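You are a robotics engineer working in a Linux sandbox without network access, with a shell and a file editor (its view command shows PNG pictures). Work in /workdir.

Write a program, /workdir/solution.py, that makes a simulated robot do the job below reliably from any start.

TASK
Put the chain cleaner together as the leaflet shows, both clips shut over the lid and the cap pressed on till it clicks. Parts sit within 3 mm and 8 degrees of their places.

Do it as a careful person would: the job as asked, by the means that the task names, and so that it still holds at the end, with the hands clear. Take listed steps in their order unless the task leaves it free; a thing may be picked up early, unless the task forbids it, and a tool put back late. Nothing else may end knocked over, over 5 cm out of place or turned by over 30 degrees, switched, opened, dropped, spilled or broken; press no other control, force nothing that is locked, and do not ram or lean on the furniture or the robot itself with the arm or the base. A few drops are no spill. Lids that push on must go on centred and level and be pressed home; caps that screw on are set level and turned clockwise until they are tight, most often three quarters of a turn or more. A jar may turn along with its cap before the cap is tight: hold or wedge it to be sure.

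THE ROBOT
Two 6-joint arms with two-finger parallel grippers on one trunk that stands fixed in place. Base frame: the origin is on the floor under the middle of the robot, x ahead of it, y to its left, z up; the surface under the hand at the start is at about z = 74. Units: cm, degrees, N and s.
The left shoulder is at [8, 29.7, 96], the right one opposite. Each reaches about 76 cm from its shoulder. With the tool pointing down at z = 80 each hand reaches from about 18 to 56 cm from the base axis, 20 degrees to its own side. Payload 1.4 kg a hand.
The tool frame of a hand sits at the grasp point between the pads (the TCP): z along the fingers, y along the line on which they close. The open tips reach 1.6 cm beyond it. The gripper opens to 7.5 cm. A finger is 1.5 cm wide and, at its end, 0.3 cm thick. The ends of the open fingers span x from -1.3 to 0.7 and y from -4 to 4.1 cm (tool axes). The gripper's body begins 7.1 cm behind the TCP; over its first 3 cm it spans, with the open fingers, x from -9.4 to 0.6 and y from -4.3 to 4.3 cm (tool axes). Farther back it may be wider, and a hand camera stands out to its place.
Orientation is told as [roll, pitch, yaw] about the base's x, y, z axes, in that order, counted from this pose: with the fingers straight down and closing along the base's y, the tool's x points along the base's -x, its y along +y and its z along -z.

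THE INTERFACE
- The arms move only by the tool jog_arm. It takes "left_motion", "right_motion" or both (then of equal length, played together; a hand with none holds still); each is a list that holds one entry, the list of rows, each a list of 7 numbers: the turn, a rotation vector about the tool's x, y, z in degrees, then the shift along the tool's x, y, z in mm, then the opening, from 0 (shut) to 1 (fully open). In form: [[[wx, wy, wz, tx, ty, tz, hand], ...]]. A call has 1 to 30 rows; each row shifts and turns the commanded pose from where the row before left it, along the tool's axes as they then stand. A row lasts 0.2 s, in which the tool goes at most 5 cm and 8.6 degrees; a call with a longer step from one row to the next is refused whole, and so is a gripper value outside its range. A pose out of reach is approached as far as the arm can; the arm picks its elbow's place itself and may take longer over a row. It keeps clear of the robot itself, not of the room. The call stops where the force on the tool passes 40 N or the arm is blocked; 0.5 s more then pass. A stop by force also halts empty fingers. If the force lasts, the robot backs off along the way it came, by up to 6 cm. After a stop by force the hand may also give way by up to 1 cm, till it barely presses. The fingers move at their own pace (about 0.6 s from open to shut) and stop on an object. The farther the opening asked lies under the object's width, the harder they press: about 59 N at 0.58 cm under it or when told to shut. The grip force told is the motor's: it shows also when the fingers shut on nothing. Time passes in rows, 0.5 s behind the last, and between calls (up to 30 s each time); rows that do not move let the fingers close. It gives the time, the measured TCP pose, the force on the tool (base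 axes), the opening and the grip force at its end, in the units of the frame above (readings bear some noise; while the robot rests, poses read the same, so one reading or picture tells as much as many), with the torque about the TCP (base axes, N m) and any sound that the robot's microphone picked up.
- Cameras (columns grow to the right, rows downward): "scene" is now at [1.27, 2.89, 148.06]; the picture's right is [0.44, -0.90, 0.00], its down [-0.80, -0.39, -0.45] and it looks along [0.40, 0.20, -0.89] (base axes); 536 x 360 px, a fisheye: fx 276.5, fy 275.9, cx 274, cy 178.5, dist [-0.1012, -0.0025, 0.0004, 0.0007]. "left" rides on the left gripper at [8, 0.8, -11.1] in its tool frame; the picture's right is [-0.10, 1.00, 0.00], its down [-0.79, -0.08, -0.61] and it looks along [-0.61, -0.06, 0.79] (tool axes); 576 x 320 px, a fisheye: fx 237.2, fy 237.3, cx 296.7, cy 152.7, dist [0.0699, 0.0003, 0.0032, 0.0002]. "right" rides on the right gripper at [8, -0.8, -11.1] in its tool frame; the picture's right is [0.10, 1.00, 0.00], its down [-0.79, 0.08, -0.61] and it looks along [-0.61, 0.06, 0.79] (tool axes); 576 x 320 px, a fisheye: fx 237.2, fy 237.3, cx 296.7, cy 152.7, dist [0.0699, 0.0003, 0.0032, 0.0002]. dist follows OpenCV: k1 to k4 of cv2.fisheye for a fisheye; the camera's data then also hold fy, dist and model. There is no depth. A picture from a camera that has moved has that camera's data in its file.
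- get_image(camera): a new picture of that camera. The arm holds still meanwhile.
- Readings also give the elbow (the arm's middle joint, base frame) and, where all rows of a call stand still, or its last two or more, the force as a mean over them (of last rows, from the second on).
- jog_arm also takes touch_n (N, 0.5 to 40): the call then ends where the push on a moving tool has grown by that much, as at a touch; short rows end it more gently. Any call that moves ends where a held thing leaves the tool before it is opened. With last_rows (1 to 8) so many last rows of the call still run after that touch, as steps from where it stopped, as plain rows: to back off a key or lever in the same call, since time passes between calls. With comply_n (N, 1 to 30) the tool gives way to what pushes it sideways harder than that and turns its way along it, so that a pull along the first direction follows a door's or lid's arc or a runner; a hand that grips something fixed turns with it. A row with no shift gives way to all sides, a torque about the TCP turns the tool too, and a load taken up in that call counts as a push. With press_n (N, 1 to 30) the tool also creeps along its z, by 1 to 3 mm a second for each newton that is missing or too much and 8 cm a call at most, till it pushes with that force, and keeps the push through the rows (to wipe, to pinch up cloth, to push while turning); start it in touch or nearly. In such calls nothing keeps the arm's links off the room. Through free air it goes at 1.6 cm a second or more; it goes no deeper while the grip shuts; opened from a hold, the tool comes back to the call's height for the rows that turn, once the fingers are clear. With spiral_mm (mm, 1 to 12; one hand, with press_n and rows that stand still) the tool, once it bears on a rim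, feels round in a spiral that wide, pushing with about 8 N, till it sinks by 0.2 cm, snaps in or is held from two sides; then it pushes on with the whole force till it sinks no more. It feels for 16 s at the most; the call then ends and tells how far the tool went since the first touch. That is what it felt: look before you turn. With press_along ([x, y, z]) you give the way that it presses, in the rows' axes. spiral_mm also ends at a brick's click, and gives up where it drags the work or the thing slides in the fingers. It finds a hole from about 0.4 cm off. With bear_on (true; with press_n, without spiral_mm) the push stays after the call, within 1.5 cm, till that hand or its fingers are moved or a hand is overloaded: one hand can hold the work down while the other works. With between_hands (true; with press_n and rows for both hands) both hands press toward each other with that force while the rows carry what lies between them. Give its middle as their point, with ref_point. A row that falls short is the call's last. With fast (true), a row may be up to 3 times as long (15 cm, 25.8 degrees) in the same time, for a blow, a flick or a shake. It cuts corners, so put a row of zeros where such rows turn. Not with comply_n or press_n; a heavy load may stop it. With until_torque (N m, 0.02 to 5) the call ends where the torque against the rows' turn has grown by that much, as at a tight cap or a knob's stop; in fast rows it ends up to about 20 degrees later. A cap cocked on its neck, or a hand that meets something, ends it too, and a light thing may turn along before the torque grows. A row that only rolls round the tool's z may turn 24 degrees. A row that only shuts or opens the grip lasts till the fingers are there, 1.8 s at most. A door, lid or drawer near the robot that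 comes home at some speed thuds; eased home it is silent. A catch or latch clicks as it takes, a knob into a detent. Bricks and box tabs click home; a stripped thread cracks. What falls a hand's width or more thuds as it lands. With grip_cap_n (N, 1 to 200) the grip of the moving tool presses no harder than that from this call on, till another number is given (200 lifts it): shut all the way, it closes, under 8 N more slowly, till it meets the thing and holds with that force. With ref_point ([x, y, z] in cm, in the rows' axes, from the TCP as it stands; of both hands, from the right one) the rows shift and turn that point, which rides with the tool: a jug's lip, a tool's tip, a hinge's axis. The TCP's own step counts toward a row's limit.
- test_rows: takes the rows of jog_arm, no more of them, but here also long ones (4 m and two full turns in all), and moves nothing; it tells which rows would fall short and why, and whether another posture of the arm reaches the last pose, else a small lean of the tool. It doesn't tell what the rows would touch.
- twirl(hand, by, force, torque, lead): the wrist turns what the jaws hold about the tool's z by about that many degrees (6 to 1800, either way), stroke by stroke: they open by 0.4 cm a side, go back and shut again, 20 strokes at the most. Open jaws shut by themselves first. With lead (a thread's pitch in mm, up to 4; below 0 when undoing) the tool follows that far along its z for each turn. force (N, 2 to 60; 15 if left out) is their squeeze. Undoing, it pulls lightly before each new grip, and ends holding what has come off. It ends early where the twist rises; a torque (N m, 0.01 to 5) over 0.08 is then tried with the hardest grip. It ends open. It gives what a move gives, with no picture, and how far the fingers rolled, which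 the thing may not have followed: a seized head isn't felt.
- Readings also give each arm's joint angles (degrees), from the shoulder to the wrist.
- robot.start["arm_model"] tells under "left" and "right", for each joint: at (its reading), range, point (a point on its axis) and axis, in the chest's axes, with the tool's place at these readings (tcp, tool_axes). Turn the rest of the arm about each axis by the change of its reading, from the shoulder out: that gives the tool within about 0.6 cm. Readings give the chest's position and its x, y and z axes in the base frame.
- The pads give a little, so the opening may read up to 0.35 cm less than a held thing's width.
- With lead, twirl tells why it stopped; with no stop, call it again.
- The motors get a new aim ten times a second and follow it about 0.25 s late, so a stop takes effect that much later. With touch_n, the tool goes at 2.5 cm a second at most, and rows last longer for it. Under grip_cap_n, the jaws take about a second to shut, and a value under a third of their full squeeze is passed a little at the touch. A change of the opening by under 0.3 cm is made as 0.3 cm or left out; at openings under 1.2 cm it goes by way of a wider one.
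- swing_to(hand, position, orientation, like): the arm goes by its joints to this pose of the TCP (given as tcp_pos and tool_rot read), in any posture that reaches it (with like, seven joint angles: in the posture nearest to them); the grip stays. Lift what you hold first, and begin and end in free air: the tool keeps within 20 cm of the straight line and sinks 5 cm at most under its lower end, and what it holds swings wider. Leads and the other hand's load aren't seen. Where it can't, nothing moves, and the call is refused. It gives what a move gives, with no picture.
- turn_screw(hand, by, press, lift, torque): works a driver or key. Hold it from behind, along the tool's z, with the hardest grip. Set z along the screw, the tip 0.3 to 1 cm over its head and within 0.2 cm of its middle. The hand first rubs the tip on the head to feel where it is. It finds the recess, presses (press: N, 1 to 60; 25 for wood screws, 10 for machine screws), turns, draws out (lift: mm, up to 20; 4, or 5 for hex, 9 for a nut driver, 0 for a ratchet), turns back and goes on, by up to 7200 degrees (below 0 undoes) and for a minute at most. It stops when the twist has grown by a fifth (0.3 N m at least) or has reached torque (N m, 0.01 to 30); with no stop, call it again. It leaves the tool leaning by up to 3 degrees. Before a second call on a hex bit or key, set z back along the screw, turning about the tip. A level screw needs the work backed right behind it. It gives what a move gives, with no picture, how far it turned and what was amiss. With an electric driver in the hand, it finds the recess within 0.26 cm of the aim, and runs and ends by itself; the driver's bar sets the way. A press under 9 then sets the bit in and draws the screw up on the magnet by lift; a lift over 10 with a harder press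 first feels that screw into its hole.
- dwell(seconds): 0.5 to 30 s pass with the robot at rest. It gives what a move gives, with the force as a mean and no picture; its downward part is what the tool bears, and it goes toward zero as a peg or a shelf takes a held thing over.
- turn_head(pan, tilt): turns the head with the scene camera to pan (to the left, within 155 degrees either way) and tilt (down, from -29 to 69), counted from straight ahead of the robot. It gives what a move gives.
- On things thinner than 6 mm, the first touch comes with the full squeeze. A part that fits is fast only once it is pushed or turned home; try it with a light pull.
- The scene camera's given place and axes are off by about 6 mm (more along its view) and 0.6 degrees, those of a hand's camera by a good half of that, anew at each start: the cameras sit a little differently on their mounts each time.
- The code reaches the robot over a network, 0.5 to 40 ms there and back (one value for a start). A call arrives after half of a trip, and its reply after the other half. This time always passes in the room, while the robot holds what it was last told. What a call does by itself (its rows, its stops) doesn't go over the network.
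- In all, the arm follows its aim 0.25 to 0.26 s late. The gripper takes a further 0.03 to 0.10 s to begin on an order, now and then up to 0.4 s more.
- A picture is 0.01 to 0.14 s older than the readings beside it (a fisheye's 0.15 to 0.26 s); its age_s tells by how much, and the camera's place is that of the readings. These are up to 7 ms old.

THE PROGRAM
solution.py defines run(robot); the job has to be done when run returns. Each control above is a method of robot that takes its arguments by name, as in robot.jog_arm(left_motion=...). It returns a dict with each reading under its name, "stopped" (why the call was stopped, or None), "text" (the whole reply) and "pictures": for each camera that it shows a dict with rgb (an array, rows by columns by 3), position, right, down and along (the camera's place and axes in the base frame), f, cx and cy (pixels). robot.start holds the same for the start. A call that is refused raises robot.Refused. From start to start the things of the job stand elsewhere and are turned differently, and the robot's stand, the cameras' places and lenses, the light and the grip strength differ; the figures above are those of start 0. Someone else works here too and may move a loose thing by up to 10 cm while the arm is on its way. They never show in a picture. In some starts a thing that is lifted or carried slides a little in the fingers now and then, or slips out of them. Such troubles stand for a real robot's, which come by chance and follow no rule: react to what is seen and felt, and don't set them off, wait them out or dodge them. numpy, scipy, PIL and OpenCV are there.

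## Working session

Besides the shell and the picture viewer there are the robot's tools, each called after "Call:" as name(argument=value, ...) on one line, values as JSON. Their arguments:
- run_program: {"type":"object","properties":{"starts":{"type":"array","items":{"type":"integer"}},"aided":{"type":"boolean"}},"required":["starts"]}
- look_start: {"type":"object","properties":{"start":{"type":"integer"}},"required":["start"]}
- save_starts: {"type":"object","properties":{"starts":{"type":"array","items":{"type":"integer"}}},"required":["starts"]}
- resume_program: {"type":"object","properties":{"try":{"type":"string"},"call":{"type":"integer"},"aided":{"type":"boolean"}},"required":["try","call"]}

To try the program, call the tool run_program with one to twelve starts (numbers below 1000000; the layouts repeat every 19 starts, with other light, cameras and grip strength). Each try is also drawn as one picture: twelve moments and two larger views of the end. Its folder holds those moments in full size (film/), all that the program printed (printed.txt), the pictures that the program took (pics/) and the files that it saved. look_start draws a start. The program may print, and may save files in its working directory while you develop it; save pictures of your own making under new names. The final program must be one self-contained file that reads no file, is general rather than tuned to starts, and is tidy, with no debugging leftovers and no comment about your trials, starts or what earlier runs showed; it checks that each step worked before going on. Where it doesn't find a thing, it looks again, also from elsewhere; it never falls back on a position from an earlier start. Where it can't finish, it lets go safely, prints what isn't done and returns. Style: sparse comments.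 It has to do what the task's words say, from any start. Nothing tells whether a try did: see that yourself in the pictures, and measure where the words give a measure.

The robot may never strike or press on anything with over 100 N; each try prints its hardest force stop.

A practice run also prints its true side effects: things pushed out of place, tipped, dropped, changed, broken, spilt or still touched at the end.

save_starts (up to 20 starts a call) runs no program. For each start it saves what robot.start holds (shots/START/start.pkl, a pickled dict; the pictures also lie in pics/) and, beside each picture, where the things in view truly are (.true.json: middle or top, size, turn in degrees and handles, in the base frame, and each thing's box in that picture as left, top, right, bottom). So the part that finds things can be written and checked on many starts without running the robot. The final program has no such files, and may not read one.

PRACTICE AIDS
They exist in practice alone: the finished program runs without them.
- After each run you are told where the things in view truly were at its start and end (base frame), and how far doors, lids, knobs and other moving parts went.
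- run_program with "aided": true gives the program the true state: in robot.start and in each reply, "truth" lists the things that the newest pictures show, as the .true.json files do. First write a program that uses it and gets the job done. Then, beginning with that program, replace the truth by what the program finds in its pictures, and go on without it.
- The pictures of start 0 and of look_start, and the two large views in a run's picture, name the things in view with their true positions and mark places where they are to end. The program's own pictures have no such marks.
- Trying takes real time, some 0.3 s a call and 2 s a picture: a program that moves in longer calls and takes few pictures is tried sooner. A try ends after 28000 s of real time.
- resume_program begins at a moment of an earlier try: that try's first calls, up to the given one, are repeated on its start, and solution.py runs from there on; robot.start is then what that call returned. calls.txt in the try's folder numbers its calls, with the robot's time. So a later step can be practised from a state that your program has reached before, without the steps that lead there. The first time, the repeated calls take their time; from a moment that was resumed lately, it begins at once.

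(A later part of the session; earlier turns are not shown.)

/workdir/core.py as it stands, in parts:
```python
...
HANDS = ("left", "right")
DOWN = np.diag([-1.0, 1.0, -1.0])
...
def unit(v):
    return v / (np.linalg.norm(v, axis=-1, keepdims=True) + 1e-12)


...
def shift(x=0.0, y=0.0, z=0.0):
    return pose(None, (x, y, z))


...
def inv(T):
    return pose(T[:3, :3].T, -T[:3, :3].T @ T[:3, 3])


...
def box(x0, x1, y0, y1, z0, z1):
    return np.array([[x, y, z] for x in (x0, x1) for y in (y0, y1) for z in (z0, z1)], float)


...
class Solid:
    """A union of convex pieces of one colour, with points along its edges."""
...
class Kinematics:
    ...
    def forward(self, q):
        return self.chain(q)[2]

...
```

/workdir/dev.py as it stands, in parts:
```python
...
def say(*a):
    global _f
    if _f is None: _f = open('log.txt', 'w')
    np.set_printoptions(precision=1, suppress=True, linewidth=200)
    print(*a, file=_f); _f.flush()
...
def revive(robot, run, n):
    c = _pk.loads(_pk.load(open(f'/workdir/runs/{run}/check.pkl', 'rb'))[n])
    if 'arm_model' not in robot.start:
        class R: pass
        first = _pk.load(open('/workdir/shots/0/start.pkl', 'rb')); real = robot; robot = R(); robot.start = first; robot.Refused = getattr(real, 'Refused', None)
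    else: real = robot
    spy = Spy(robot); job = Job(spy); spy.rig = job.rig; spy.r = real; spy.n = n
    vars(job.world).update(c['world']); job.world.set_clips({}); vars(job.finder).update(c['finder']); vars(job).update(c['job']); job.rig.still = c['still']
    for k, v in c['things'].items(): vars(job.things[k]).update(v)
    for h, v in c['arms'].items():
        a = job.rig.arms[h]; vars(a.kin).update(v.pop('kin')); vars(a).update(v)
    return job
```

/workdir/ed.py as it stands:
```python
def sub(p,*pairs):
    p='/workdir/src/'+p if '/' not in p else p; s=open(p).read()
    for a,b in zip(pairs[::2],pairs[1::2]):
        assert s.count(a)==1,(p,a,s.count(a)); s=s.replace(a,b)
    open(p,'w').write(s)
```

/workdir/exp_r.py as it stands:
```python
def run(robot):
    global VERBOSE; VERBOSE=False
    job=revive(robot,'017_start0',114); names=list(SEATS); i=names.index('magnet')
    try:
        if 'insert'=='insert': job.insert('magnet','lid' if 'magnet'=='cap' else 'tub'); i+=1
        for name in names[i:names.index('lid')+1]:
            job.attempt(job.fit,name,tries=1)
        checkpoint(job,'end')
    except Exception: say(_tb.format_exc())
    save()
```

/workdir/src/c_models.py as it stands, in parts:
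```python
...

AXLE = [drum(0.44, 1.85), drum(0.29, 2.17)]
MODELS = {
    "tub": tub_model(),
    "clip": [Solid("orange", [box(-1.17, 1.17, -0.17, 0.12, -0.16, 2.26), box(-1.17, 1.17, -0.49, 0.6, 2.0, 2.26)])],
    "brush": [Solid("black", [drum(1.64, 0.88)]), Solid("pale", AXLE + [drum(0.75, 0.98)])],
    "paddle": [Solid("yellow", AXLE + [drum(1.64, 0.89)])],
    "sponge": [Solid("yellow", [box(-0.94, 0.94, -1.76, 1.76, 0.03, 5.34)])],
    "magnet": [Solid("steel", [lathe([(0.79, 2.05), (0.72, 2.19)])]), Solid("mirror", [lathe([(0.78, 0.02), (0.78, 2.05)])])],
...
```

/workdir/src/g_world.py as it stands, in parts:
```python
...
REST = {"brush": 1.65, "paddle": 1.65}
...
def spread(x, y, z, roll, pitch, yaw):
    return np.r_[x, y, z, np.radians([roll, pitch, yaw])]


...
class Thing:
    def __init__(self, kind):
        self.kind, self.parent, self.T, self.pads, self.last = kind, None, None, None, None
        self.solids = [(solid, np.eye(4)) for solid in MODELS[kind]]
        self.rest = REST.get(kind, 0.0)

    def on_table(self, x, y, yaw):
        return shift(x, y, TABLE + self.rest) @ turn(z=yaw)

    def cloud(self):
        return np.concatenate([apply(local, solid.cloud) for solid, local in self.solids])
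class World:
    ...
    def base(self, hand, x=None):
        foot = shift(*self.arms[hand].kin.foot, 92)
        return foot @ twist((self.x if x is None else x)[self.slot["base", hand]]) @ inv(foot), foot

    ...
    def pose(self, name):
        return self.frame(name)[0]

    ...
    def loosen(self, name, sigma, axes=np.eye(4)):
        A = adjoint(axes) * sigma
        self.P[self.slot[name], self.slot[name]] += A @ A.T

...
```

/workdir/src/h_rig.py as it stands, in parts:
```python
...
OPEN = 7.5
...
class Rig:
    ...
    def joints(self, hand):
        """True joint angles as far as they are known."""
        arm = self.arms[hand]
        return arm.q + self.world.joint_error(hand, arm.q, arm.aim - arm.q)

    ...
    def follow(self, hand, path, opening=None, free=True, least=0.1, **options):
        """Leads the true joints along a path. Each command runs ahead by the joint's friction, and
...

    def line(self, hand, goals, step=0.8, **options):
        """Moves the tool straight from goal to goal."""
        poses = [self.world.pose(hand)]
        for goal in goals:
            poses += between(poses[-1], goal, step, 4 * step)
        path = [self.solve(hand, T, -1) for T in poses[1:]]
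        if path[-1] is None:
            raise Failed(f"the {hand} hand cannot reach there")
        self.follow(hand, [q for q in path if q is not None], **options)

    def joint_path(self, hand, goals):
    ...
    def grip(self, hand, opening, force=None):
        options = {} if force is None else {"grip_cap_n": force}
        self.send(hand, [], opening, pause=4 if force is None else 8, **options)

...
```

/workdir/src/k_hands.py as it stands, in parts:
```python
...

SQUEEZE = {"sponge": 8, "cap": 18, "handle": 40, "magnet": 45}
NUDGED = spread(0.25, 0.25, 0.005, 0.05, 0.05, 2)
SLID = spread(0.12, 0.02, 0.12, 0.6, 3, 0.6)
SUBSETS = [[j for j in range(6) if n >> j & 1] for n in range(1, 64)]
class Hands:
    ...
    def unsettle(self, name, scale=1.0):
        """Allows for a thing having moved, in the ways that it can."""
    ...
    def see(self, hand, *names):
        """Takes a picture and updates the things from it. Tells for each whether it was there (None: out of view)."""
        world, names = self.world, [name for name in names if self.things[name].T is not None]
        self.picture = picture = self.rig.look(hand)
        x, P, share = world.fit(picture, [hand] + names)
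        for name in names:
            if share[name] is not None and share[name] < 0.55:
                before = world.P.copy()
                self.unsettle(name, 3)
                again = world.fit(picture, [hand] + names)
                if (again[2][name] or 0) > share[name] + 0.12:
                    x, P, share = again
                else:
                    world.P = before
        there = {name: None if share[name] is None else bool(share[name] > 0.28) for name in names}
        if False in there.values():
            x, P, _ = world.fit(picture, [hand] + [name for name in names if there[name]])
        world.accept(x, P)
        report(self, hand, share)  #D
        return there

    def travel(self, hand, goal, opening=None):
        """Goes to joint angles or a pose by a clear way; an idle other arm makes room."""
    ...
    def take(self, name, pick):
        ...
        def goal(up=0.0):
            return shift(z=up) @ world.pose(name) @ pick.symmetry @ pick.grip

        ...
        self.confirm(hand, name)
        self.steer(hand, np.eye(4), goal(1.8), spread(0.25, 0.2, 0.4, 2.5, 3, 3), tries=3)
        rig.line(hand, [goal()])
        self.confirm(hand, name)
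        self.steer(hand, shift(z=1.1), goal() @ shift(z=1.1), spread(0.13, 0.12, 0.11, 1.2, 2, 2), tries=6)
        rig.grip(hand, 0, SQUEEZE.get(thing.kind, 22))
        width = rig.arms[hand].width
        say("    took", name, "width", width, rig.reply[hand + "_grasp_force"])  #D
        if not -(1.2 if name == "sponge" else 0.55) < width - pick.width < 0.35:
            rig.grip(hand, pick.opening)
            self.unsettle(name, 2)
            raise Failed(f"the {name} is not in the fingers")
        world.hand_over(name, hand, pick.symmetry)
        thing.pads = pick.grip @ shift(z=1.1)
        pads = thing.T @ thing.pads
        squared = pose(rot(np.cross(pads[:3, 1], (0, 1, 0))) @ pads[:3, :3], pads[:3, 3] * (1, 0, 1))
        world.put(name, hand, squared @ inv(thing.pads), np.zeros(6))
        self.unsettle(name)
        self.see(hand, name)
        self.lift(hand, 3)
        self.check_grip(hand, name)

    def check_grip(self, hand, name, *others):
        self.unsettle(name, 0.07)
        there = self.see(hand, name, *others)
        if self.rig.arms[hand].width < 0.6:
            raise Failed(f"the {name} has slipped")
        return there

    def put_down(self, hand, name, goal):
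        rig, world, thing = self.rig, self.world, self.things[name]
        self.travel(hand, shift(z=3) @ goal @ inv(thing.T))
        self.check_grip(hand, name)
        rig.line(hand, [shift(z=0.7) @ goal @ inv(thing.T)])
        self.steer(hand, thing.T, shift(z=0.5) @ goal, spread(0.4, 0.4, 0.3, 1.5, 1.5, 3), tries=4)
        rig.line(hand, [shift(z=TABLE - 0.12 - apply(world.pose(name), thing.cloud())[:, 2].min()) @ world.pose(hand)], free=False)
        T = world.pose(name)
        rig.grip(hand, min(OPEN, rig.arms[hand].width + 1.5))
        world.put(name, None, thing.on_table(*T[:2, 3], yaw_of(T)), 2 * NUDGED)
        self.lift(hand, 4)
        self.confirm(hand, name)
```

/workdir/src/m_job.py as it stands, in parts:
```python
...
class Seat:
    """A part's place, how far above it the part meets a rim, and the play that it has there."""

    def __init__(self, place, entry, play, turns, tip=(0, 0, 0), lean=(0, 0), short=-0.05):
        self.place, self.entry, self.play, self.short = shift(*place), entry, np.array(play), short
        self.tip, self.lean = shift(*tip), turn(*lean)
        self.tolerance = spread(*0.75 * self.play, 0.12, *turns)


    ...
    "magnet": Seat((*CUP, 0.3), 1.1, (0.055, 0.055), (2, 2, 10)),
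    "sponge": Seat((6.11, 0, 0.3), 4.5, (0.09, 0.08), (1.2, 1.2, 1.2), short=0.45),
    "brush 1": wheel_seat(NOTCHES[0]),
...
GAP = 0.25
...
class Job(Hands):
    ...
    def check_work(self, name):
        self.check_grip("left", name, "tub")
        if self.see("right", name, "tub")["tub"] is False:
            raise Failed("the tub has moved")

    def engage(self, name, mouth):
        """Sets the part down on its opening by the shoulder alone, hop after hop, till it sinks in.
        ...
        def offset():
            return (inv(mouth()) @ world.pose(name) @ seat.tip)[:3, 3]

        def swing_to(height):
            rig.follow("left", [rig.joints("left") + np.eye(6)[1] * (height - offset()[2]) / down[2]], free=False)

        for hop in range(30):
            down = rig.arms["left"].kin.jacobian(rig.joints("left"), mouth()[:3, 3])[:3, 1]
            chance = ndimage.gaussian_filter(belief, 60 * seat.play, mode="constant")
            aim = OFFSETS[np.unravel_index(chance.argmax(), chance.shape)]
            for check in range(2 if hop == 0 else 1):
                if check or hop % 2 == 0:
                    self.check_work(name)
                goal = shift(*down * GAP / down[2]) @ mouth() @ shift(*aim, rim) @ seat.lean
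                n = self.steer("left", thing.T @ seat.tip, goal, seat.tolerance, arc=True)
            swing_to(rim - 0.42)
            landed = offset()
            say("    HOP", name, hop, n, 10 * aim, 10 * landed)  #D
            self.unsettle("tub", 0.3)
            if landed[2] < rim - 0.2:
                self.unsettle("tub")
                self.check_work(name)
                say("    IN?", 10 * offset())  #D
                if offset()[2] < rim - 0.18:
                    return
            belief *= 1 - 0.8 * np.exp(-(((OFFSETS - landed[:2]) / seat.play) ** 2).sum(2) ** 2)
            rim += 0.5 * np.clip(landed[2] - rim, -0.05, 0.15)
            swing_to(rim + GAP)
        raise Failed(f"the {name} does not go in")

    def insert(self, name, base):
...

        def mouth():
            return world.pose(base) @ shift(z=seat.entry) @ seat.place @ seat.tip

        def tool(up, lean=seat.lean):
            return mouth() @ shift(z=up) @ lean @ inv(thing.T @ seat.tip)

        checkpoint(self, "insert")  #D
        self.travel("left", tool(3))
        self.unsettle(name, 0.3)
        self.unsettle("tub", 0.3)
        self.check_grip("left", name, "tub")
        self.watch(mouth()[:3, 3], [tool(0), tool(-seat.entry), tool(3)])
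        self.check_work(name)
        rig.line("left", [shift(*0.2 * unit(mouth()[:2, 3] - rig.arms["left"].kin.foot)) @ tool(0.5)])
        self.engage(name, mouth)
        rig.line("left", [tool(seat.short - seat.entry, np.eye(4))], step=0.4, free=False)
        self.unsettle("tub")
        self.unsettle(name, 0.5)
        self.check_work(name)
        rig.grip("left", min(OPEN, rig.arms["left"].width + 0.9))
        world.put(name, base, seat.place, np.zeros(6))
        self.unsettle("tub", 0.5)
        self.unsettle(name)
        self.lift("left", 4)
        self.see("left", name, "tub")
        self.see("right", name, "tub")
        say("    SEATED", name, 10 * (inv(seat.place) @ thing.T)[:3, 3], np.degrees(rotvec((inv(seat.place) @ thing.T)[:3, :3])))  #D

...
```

View /workdir/tmp/s.png

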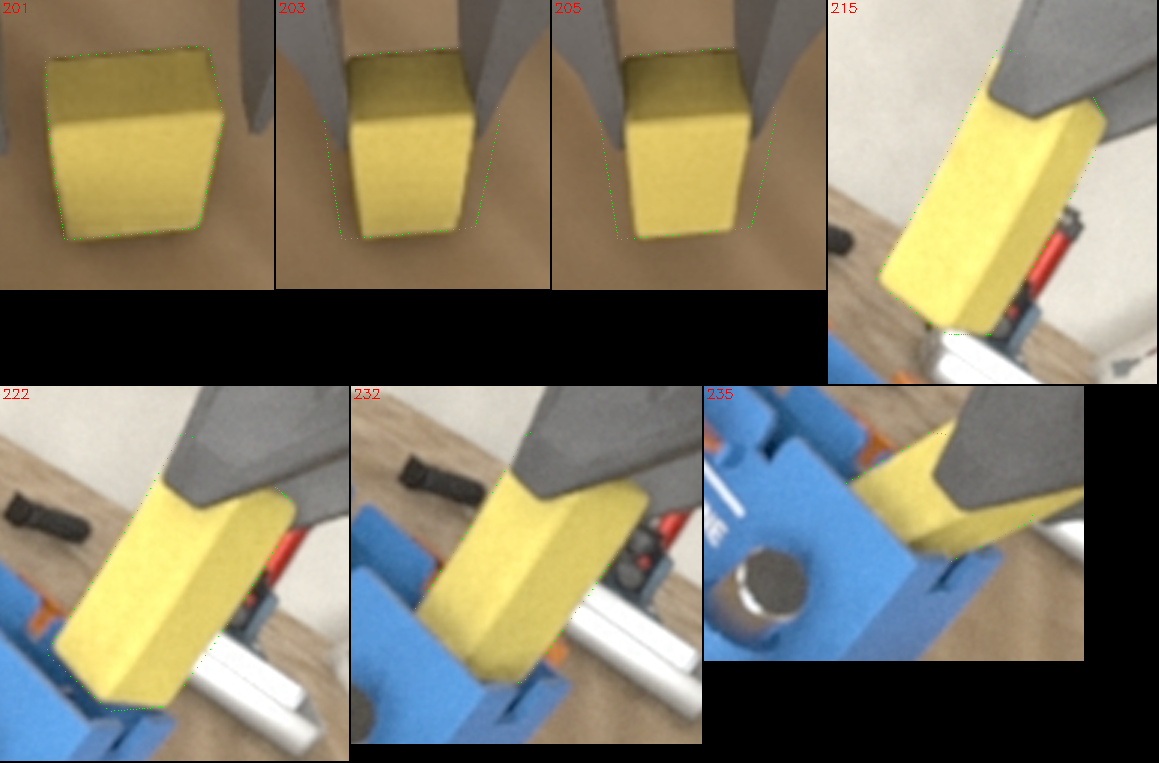

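```bash
cd /workdir && python3 - <<'EOF'
from ed import sub
sub('c_models.py','''AXLE = [''','''def sponge_model(x=0.94, y=1.76):
    return [Solid("yellow", [box(-x, x, -y, y, 0.03, 5.34)])]


AXLE = [''','''[Solid("yellow", [box(-0.94, 0.94, -1.76, 1.76, 0.03, 5.34)])],''','sponge_model(),')
sub('g_world.py','''        self.solids = [(solid, np.eye(4)) for solid in MODELS[kind]]
        self.rest = REST.get(kind, 0.0)
''','''        self.rest = REST.get(kind, 0.0)
        self.shape(MODELS[kind])

    def shape(self, solids):
        self.solids = [(solid, np.eye(4)) for solid in solids]
''')
sub('k_hands.py','SLID = spread(0.12, 0.02, 0.12, 0.6, 3, 0.6)','GRIPPED = spread(0.08, 0.015, 0.08, 0.6, 1.5, 0.6)\nSLID = spread(0.12, 0, 0.12, 0, 2.5, 0)',
'"sponge": 8','"sponge": 12',
'''            if share[name] is not None and share[name] < 0.55:
''','''            parent = self.things[name].parent
            if share[name] is not None and (parent == hand or parent not in HANDS and share[name] < 0.55):
''','''                if (again[2][name] or 0) > share[name] + 0.12:
''','''                if (again[2][name] or 0) > share[name] + 0.1:
                    say("      MOVED", name, round(share[name], 2))  #D
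''',
'''(1.2 if name == "sponge" else 0.55)''','''(2 if name == "sponge" else 0.55)''',
'''        self.unsettle(name)
        self.see(hand, name)
''','''        world.loosen(name, GRIPPED, thing.pads)
        if name == "sponge":
            thing.shape(sponge_model(**{"xy"[int(abs(pick.grip[1, 1]) > 0.7)]: width / 2 + 0.02}))
        self.see(hand, name)
''','''    def check_grip(''','''    def let_go(self, hand, name, gap):
        """Opens the fingers till they are clear of a thing by the gap."""
        thing = self.things[name]
        thing.shape(MODELS[thing.kind]) if name == "sponge" else None
        self.rig.grip(hand, min(OPEN, thing.width + 2 * gap))

    def check_grip(''','''        thing.pads = pick.grip @ shift(z=1.1)
''','''        thing.pads, thing.width = pick.grip @ shift(z=1.1), pick.width
''','rig.grip(hand, min(OPEN, rig.arms[hand].width + 1.5))','self.let_go(hand, name, 0.75)')
sub('g_world.py','self.kind, self.parent, self.T, self.pads, self.last = kind, None, None, None, None','self.kind, self.parent, self.T, self.last = kind, None, None, None\n        self.pads = self.width = None')
sub('h_rig.py','''    def line(self, hand, goals, step=0.8, **options):
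        """Moves the tool straight from goal to goal."""
        poses = [self.world.pose(hand)]
''','''    def straight(self, hand, poses, step):
        """Joint angles along straight lines through the poses."""
        poses, goals = poses[:1], poses[1:]
''','''        self.follow(hand, [q for q in path if q is not None], **options)
''','''        return [q for q in path if q is not None]

    def line(self, hand, goals, step=0.8, **options):
        self.follow(hand, self.straight(hand, [self.world.pose(hand)] + goals, step), **options)

    def tool_at(self, hand, q):
        return self.world.base(hand)[0] @ self.arms[hand].kin.forward(q)
''')
sub('m_job.py','''tip=(0, 0, 0), lean=(0, 0), short=-0.05):
        self.place, self.entry, self.play, self.short = shift(*place), entry, np.array(play), short
''','''tip=(0, 0, 0), lean=(0, 0), short=0.0, above=((0.2, 0, 0.5),)):
        self.place, self.entry, self.play, self.short, self.above = shift(*place), entry, np.array(play), short, above
''','''Seat((6.11, 0, 0.3), 4.5, (0.09, 0.08), (1.2, 1.2, 1.2), short=0.45)''','''Seat((6.11, 0, 0.3), 3.3, (0.11, 0.12), (1.2, 1.2, 1.5), short=0.45, above=((-0.25, 0, 1.8), (-0.25, 0, 0.5)))''',
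'''        def swing_to(height):
            rig.follow("left", [rig.joints("left") + np.eye(6)[1] * (height - offset()[2]) / down[2]], free=False)
''','''        def swung(height):
            return rig.joints("left") + np.eye(6)[1] * (height - offset()[2]) / down[2]
''','''            swing_to(rim - 0.42)
''','''            inside = rig.tool_at("left", swung(rim - 0.12))
            deeper = shift(*-0.08 * unit(down[:2]), -0.45) @ inside
            rig.follow("left", [swung(rim - 0.12)] * 3 + rig.straight("left", [inside, deeper], 0.15), free=False)
''','''            swing_to(rim + GAP)
''','''            rig.follow("left", [swung(rim + GAP + 0.05)])
''','''        self.travel("left", tool(3))
''','''        self.travel("left", tool(seat.above[0][2] + 2.5))
''','''        rig.line("left", [shift(*0.2 * unit(mouth()[:2, 3] - rig.arms["left"].kin.foot)) @ tool(0.5)])
        self.engage(name, mouth)
        rig.line("left", [tool(seat.short - seat.entry, np.eye(4))], step=0.4, free=False)
        self.unsettle("tub")
        self.unsettle(name, 0.5)
        self.check_work(name)
        rig.grip("left", min(OPEN, rig.arms["left"].width + 0.9))
''','''        rig.line("left", [shift(*mouth()[:3, :3] @ point) @ tool(0) for point in seat.above])
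        self.engage(name, mouth)
        for push in range(6):
            left = (inv(mouth()) @ world.pose(name) @ seat.tip)[2, 3] + seat.entry - seat.short
            say("    DOWN", push, round(left, 2), rig.reply["left_ft_force"])  #D
            if left < 0.1:
                break
            rig.line("left", [tool(seat.short - seat.entry + max(left - 1.5, -0.1 - 0.15 * push), np.eye(4))], step=0.3, free=False)
            self.unsettle("tub")
            self.check_work(name)
        self.let_go("left", name, 0.45)
''')
sub('/workdir/dev.py',"    for k, v in c['things'].items(): vars(job.things[k]).update(v)\n","""    for k, v in c['things'].items():
        t = job.things[k]; vars(t).update(v)
        if t.parent in HANDS and t.width is None: t.width = c['arms'][t.parent]['width'] + .1
        if t.parent in HANDS and k == 'sponge': t.shape(sponge_model(y=c['arms'][t.parent]['width'] / 2 + .02))
""")
EOF
./res.sh 017_start0 114 magnet insert; sed -i "s/^    try:/    try:\n        job.rig.grip('left',0,45)/" exp_r.py; ./build.sh exp_r.py
```

```text
(no output)
```

Call:
resume_program(try="017_start0", call=114, aided=true)

```text
start 0: the program ran to its end; ended at 338 s after 105 calls; force stops 0; side effects: cc sponge is still touched; cc tub is still touched; picture: runs/022_start0/film.png
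truly, at the start (base frame, cm): blue cleaner tub middle [35.6, 14.5, 76.4], turned 1.0 degrees; round magnet middle [36.9, -6.6, 75.1], turned 162.0 degrees; yellow sponge middle [43.8, 22.3, 76.7], turned 58.0 degrees; brush wheel middle [55.5, 6.9, 75.6], turned 132.0 degrees; paddle wheel middle [41.3, 5.8, 75.6], turned -117.0 degrees; brush wheel middle [50.1, 13.8, 75.6], turned -174.0 degrees; clear cleaner lid middle [47.4, -9.5, 75.8], turned -118.0 degrees; black handle middle [34.4, 28.0, 75.1], turned 6.0 degrees; orange filler cap middle [35.3, 8.2, 74.6], turned -102.0 degrees; back orange clip middle [36.4, 19.6, 77.6], turned to 80.0 degrees (shut 0.0, open 80.0); front orange clip middle [36.5, 11.6, 77.6], turned to 80.0 degrees (shut 0.0, open 80.0); twenty-one tooth sprocket middle [23.9, -24.6, 77.7], turned -107.0 degrees; sixteen tooth sprocket middle [35.1, -24.4, 77.7], turned -119.0 degrees; thirteen tooth sprocket middle [44.5, -25.2, 77.7], turned -112.0 degrees; scrap tray middle [47.2, 40.8, 75.1], turned -90.0 degrees; fifteen tooth sprocket middle [34.1, -34.4, 77.7], turned -83.0 degrees
truly, at the end (base frame, cm): blue cleaner tub middle [44.3, 12.3, 79.7], turned 7.0 degrees; round magnet middle [50.0, 10.8, 78.8], turned 47.0 degrees; yellow sponge middle [50.3, 14.1, 80.4], turned 6.0 degrees; brush wheel middle [55.5, 6.9, 75.6], turned 132.0 degrees; paddle wheel middle [41.3, 5.8, 75.6], turned -117.0 degrees; brush wheel middle [50.1, 13.8, 75.6], turned -174.0 degrees; clear cleaner lid middle [47.4, -9.5, 75.8], turned -118.0 degrees; black handle middle [32.3, 51.3, 75.1], turned 150.0 degrees; orange filler cap middle [41.7, 31.2, 74.6], turned -16.0 degrees; back orange clip middle [44.5, 17.5, 80.9], turned to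 80.4 degrees (shut 0.0, open 80.0); front orange clip middle [45.4, 9.5, 80.8], turned to 80.8 degrees (shut 0.0, open 80.0); leaflet middle [75.0, 9.1, 87.3], turned -95.0 degrees; scrap tray middle [47.2, 40.8, 75.1], turned -90.0 degrees; twenty-one tooth sprocket middle [23.9, -24.6, 77.7], turned -107.0 degrees; worn seal middle [51.7, 49.5, 74.5], turned -90.0 degrees; new seal middle [43.7, 49.5, 74.5], turned -90.0 degrees
truly, parts that move: back orange clip turns from 0 (shut) to 80 (open) degrees: 80 at the start, 80 to 80.4 on the way, 80.4 at the end; front orange clip turns from 0 (shut) to 80 (open) degrees: 80 at the start, 80 to 80.8 on the way, 80.8 at the end
```

```bash
cd /workdir; cat runs/022_start0/log.txt | grep -v '\] l .*rel.err\|identify\|view' | cut -c1-130
```

```text
  <checkpoint 115 insert>
      route right -0.2 23 4.8
      [128] r magnet 0.82 tub 0.89 rel.err [-0.4 -0.4 -0.1] 0.6 true [-0.7 -1.5 40. ] y40 t1
      [131] r magnet 0.84 tub 0.92 rel.err [-0.  -0.4  0.4] 0.6 true [ 1.  -0.6 14. ] y40 t1
      [139] r magnet 0.85 tub 0.92 rel.err [-0.5  0.3 -0.1] 0.6 true [ 2.  -2.4 14. ] y39 t1
    HOP magnet 0 1 [0. 0.] [-0.7  1.1 -0.2]
    HOP magnet 1 2 [0. 0.] [-1.3  1.2 -7.7]
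      [146] l tub 0.57 err [-6.2 -2.  -0.1] -0.6
      [147] r tub 0.92 err [-5.9 -2.1 -0.1] -0.6
    IN? [ 0.5 -0.1 -7.5]
    DOWN 0 0.35 [-1.5, 1.4, -0.7]
      [149] l tub 0.64 err [-5.9 -2.8 -0.1] -0.6
      [150] r tub 0.95 err [-6.  -2.7 -0.1] -0.7
    DOWN 1 0.24 [-1.0, 2.1, 1.3]
      [152] l tub 0.63 err [-6.1 -2.9 -0.1] -0.7
      [153] r tub 0.94 err [-6.1 -2.9 -0.1] -0.7
    DOWN 2 0.24 [-4.1, 2.5, 1.7]
      [155] l tub 0.63 err [-6.1 -2.7 -0.1] -0.7
      [156] r tub 0.92 err [-6.  -2.8 -0.1] -0.7
    DOWN 3 0.24 [-5.5, 4.0, 2.9]
      [158] l tub 0.63 err [-6.1 -3.2 -0.1] -0.8
      [159] r tub 0.94 err [-6.  -3.2 -0.1] -0.8
    DOWN 4 0.24 [-2.0, 2.2, 3.6]
      [161] l tub 0.66 err [-6.  -2.9 -0.1] -0.7
      [162] r tub 0.95 err [-5.9 -2.8 -0.1] -0.7
    DOWN 5 0.24 [-1.2, 0.7, 4.8]
      [164] l tub 0.61 err [-6.  -2.6 -0.1] -0.7
      [165] r tub 0.95 err [-5.9 -2.7 -0.1] -0.7
      [169] r magnet 0.86 tub 0.85 rel.err [ 0.3 -0.4  0. ] 0.8 true [-0.3 -0.2  1. ] y40 t0
    SEATED magnet [0.3 0.1 1.1] [ 0.  -0.2  0.1]
STEP fit ('sponge',) 0
  <checkpoint 169 >
      [174] l sponge 0.94 tub 0.88 brush 1 0.92 cap 0.93 err [-4.7 -5.4 -0. ] -1.4
      [176] l sponge 0.90 tub 0.91 brush 1 0.85 cap 0.93 err [-4.7 -5.   0. ] -1.2
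      [178] l sponge 0.86 tub 0.82 brush 1 0.85 cap 0.91 err [-4.8 -4.7  0. ] -1.1
    took sponge width 2.53 8.1
      [180] l sponge 0.93 err [-5.7 -4.2 -0.4] -0.4
      [182] l sponge 0.91 err [-5.4 -3.8 -0.2] -0.3
  <checkpoint 182 insert>
      MOVED sponge 0.35
      [189] r sponge 0.88 tub 0.81 rel.err [ 0.5 -0.5  0.5] 0.3 true [-1.9 -1.  74. ] y0 t0
      [192] r sponge 0.85 tub 0.79 rel.err [ 0.8 -0.5 -0.3] 1.1 true [-1.9 -1.  39. ] y-1 t1
      [196] r sponge 0.90 tub 0.80 rel.err [0.2 0.1 0.3] 1.1 true [ 0.4 -1.  36. ] y-1 t1
    HOP sponge 0 6 [0. 0.] [ 0.4 -0.1 -7. ]
      [205] r sponge 0.92 tub 0.79 rel.err [ 0.3 -0.4  0. ] 0.3 true [ 0.2  0.1 26. ] y0 t0
    IN? [ 0.3 -0.2 -6.9]
    DOWN 0 2.16 [1.1, -0.3, -0.5]
      [208] r sponge 0.75 tub 0.83 rel.err [ 0.6 -1.  -0.7] -0.0 true [-0.3  1.  12. ] y0 t1
    DOWN 1 0.68 [-0.8, 1.4, -1.3]
      MOVED sponge 0.35
      [211] r tub 0.82 err [-5.6 -4.4 -0.2] -0.1
    DOWN 2 -0.57 [-1.5, 1.4, -0.3]
      MOVED sponge 0.14
      [215] r sponge 0.00 tub 0.11 rel.err [ 0.3 -2.1 -2.2] 0.4 true [-0.3  1.   2. ] y0 t0
    SEATED sponge [-0.  -0.3 -0.2] [1.4 0.  0.4]
STEP fit ('brush 1',) 0
  <checkpoint 215 >
      [219] l brush 1 0.01 brush 2 0.85 err [-5.1 -5.3  0.5] -0.3
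    LOST brush 1
  FAILED the brush 1 is not where it was
  <checkpoint 219 failed>
Traceback (most recent call last):
  File "solution.py", line 1821, in run
    job.attempt(job.fit,name,tries=1)
    ~~~~~~~~~~~^^^^^^^^^^^^^^^^^^^^^^
  File "solution.py", line 1724, in attempt
    return step(*arguments)
  File "solution.py", line 1707, in fit
    self.fetch(name)
    ~~~~~~~~~~^^^^^^
  File "solution.py", line 1609, in fetch
    return self.take(name, picks[0])
           ~~~~~~~~~^^^^^^^^^^^^^^^^
  File "solution.py", line 1428, in take
    self.confirm(hand, name)
    ~~~~~~~~~~~~^^^^^^^^^^^^
  File "solution.py", line 1409, in confirm
    raise Failed(f"the {name} is not where it was")
<run_path>.Failed: the brush 1 is not where it was
```

```bash
cd /workdir && python3 show.py 022 0 sponge,+16 2.4 182 184 185 186 188 207 210 211 214 && grep -n 'l sponge' runs/022_start0/log.txt | cut -c1-100 | sed -n 6,20p
```

```text
47:      [185] l sponge 0.70 tub 0.75 rel.err [ 2.2 -0.6 -2.6] 0.2 true [-1.9 -1.  74. ] y0 t0
49:      [188] l sponge 0.70 tub 0.75 rel.err [ 2.3 -0.5 -2.7] 0.3 true [-1.9 -1.  74. ] y0 t0
51:      [191] l sponge 0.61 tub 0.79 rel.err [ 0.7 -0.5 -0.2] 1.0 true [-1.9 -1.  39. ] y-1 t1
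53:      [195] l sponge 0.62 tub 0.71 rel.err [0.3 0.1 0.2] 1.1 true [ 0.4 -1.  36. ] y-1 t1
56:      [204] l sponge 0.51 tub 0.75 rel.err [ 0.3 -0.3  0. ] 0.3 true [ 0.2  0.1 26. ] y0 t0
60:      [207] l sponge 0.55 tub 0.76 rel.err [ 0.7 -1.  -0.8] -0.0 true [-0.3  1.  12. ] y0 t1
64:      [210] l sponge 0.61 tub 0.72 rel.err [ 3.5 -1.  -3.2] -0.0 true [-0.3  1.   2. ] y0 t1
68:      [214] l sponge 0.30 tub 0.06 rel.err [-0.2 -1.2 -2.2] 0.4 true [0.2 0.1 2. ] y0 t0
```

View /workdir/tmp/s.png

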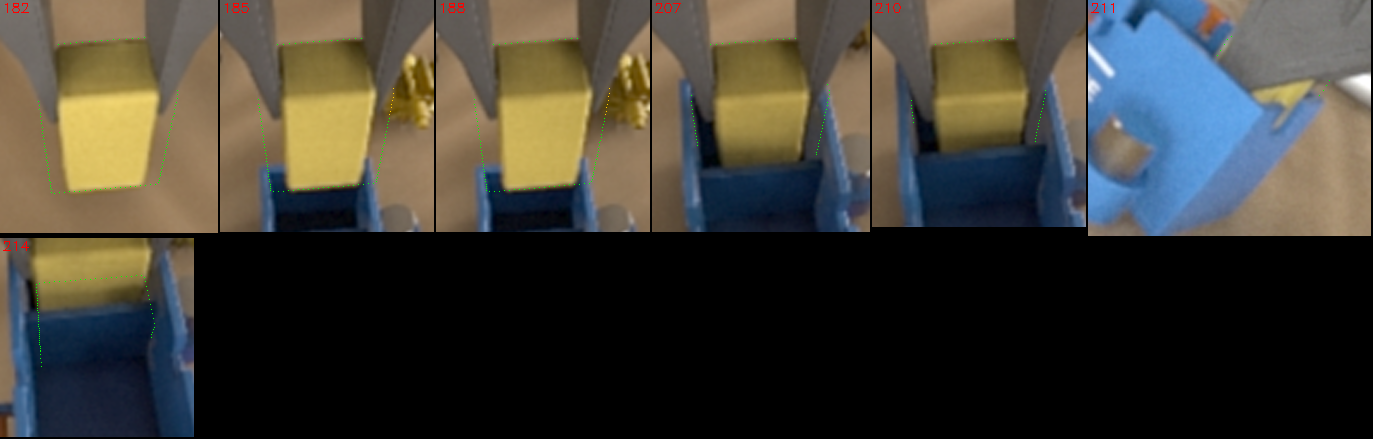

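```bash
cd /workdir && ls -la . src && wc -l src/*.py
```

```text
.:
total 456
drwxr-xr-x  9 agent agent  4096 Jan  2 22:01 .
drwxr-xr-x 22 root  root   4096 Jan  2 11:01 ..
drwxr-xr-x  2 agent agent  4096 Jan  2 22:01 __pycache__
-rwxr-xr-x  1 agent agent   225 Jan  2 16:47 build.sh
-rw-r--r--  1 agent agent 85903 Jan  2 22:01 core.py
-rw-r--r--  1 agent agent   748 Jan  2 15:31 crop.py
-rw-r--r--  1 agent agent  5204 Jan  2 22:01 dev.py
-rw-r--r--  1 agent agent   217 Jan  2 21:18 ed.py
-rw-r--r--  1 agent agent   217 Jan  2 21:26 exp.py
-rw-r--r--  1 agent agent   452 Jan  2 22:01 exp_r.py
-rw-r--r--  1 agent agent  1166 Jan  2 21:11 exp_self.py
-rw-r--r--  1 agent agent  1996 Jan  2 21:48 exp_sp.py
-rw-r--r--  1 agent agent  9346 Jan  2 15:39 geo.py
-rw-r--r--  1 agent agent 43073 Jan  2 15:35 lay.pkl
-rw-r--r--  1 agent agent   743 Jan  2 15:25 lib0.py
-rw-r--r--  1 agent agent  3238 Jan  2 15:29 lib1.py
-rw-r--r--  1 agent agent   668 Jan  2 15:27 mont.py
-rw-r--r--  1 agent agent  3101 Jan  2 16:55 off.py
drwxr-xr-x  2 agent agent  4096 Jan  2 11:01 pics
-rw-r--r--  1 agent agent  1156 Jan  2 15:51 plotlay.py
-rwxr-xr-x  1 agent agent   526 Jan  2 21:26 res.sh
drwxr-xr-x 50 agent agent  4096 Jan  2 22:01 runs
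drwxr-xr-x 21 agent agent  4096 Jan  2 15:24 shots
-rw-r--r--  1 agent agent  1836 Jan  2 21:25 show.py
-rw-r--r--  1 agent agent  3485 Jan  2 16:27 shp.py
-rw-r--r--  1 agent agent 91559 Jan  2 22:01 solution.py
drwxr-xr-x  2 agent agent  4096 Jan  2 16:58 src
drwxr-xr-x  3 agent agent  4096 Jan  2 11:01 start0
-rw-r--r--  1 agent agent   843 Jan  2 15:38 t1.py
-rw-r--r--  1 agent agent   383 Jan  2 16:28 t10.py
-rw-r--r--  1 agent agent   954 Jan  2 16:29 t11.py
-rw-r--r--  1 agent agent   581 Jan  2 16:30 t12.py
-rw-r--r--  1 agent agent   742 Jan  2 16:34 t13.py
-rw-r--r--  1 agent agent   592 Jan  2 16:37 t14.py
-rw-r--r--  1 agent agent   572 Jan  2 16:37 t15.py
-rw-r--r--  1 agent agent  1446 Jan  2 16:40 t16.py
-rw-r--r--  1 agent agent  1172 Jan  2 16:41 t17.py
-rw-r--r--  1 agent agent  1292 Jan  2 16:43 t18.py
-rw-r--r--  1 agent agent   628 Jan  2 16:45 t19.py
-rw-r--r--  1 agent agent   948 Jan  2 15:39 t2.py
-rw-r--r--  1 agent agent   530 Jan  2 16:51 t20.py
-rw-r--r--  1 agent agent   653 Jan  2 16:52 t21.py
-rw-r--r--  1 agent agent  1632 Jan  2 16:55 t22.py
-rw-r--r--  1 agent agent   988 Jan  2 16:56 t23.py
-rw-r--r--  1 agent agent   651 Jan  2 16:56 t24.py
-rw-r--r--  1 agent agent  2096 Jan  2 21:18 t25.py
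-rw-r--r--  1 agent agent   737 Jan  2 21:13 t26.py
-rw-r--r--  1 agent agent  1617 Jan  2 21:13 t27.py
-rw-r--r--  1 agent agent   521 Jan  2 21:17 t28.py
-rw-r--r--  1 agent agent  2598 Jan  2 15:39 t3.py
-rw-r--r--  1 agent agent  1294 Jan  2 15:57 t4.py
-rw-r--r--  1 agent agent  2122 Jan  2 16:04 t5.py
-rw-r--r--  1 agent agent  2038 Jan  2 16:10 t6.py
-rw-r--r--  1 agent agent  1312 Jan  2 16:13 t7.py
-rw-r--r--  1 agent agent   775 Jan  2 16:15 t8.py
-rw-r--r--  1 agent agent   247 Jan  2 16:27 t9.py
drwxr-xr-x  2 agent agent  4096 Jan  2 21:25 tmp
-rw-r--r--  1 agent agent  2638 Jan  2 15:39 tubm.py

src:
total 104
drwxr-xr-x 2 agent agent  4096 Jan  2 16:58 .
drwxr-xr-x 9 agent agent  4096 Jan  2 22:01 ..
-rw-r--r-- 1 agent agent  2188 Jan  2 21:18 a_base.py
-rw-r--r-- 1 agent agent  3990 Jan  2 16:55 b_shapes.py
-rw-r--r-- 1 agent agent  3016 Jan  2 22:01 c_models.py
-rw-r--r-- 1 agent agent  6156 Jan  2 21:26 d_picture.py
-rw-r--r-- 1 agent agent  3845 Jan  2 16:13 e_kin.py
-rw-r--r-- 1 agent agent 15335 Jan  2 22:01 g_world.py
-rw-r--r-- 1 agent agent  7100 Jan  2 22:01 h_rig.py
-rw-r--r-- 1 agent agent  7941 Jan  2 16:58 i_find.py
-rw-r--r-- 1 agent agent 15456 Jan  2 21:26 j_plan.py
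-rw-r--r-- 1 agent agent  9400 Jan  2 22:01 k_hands.py
-rw-r--r-- 1 agent agent 11476 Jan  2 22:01 m_job.py
   94 src/a_base.py
   77 src/b_shapes.py
   59 src/c_models.py
  125 src/d_picture.py
   74 src/e_kin.py
  305 src/g_world.py
  151 src/h_rig.py
  141 src/i_find.py
  267 src/j_plan.py
  185 src/k_hands.py
  252 src/m_job.py
 1730 total
```

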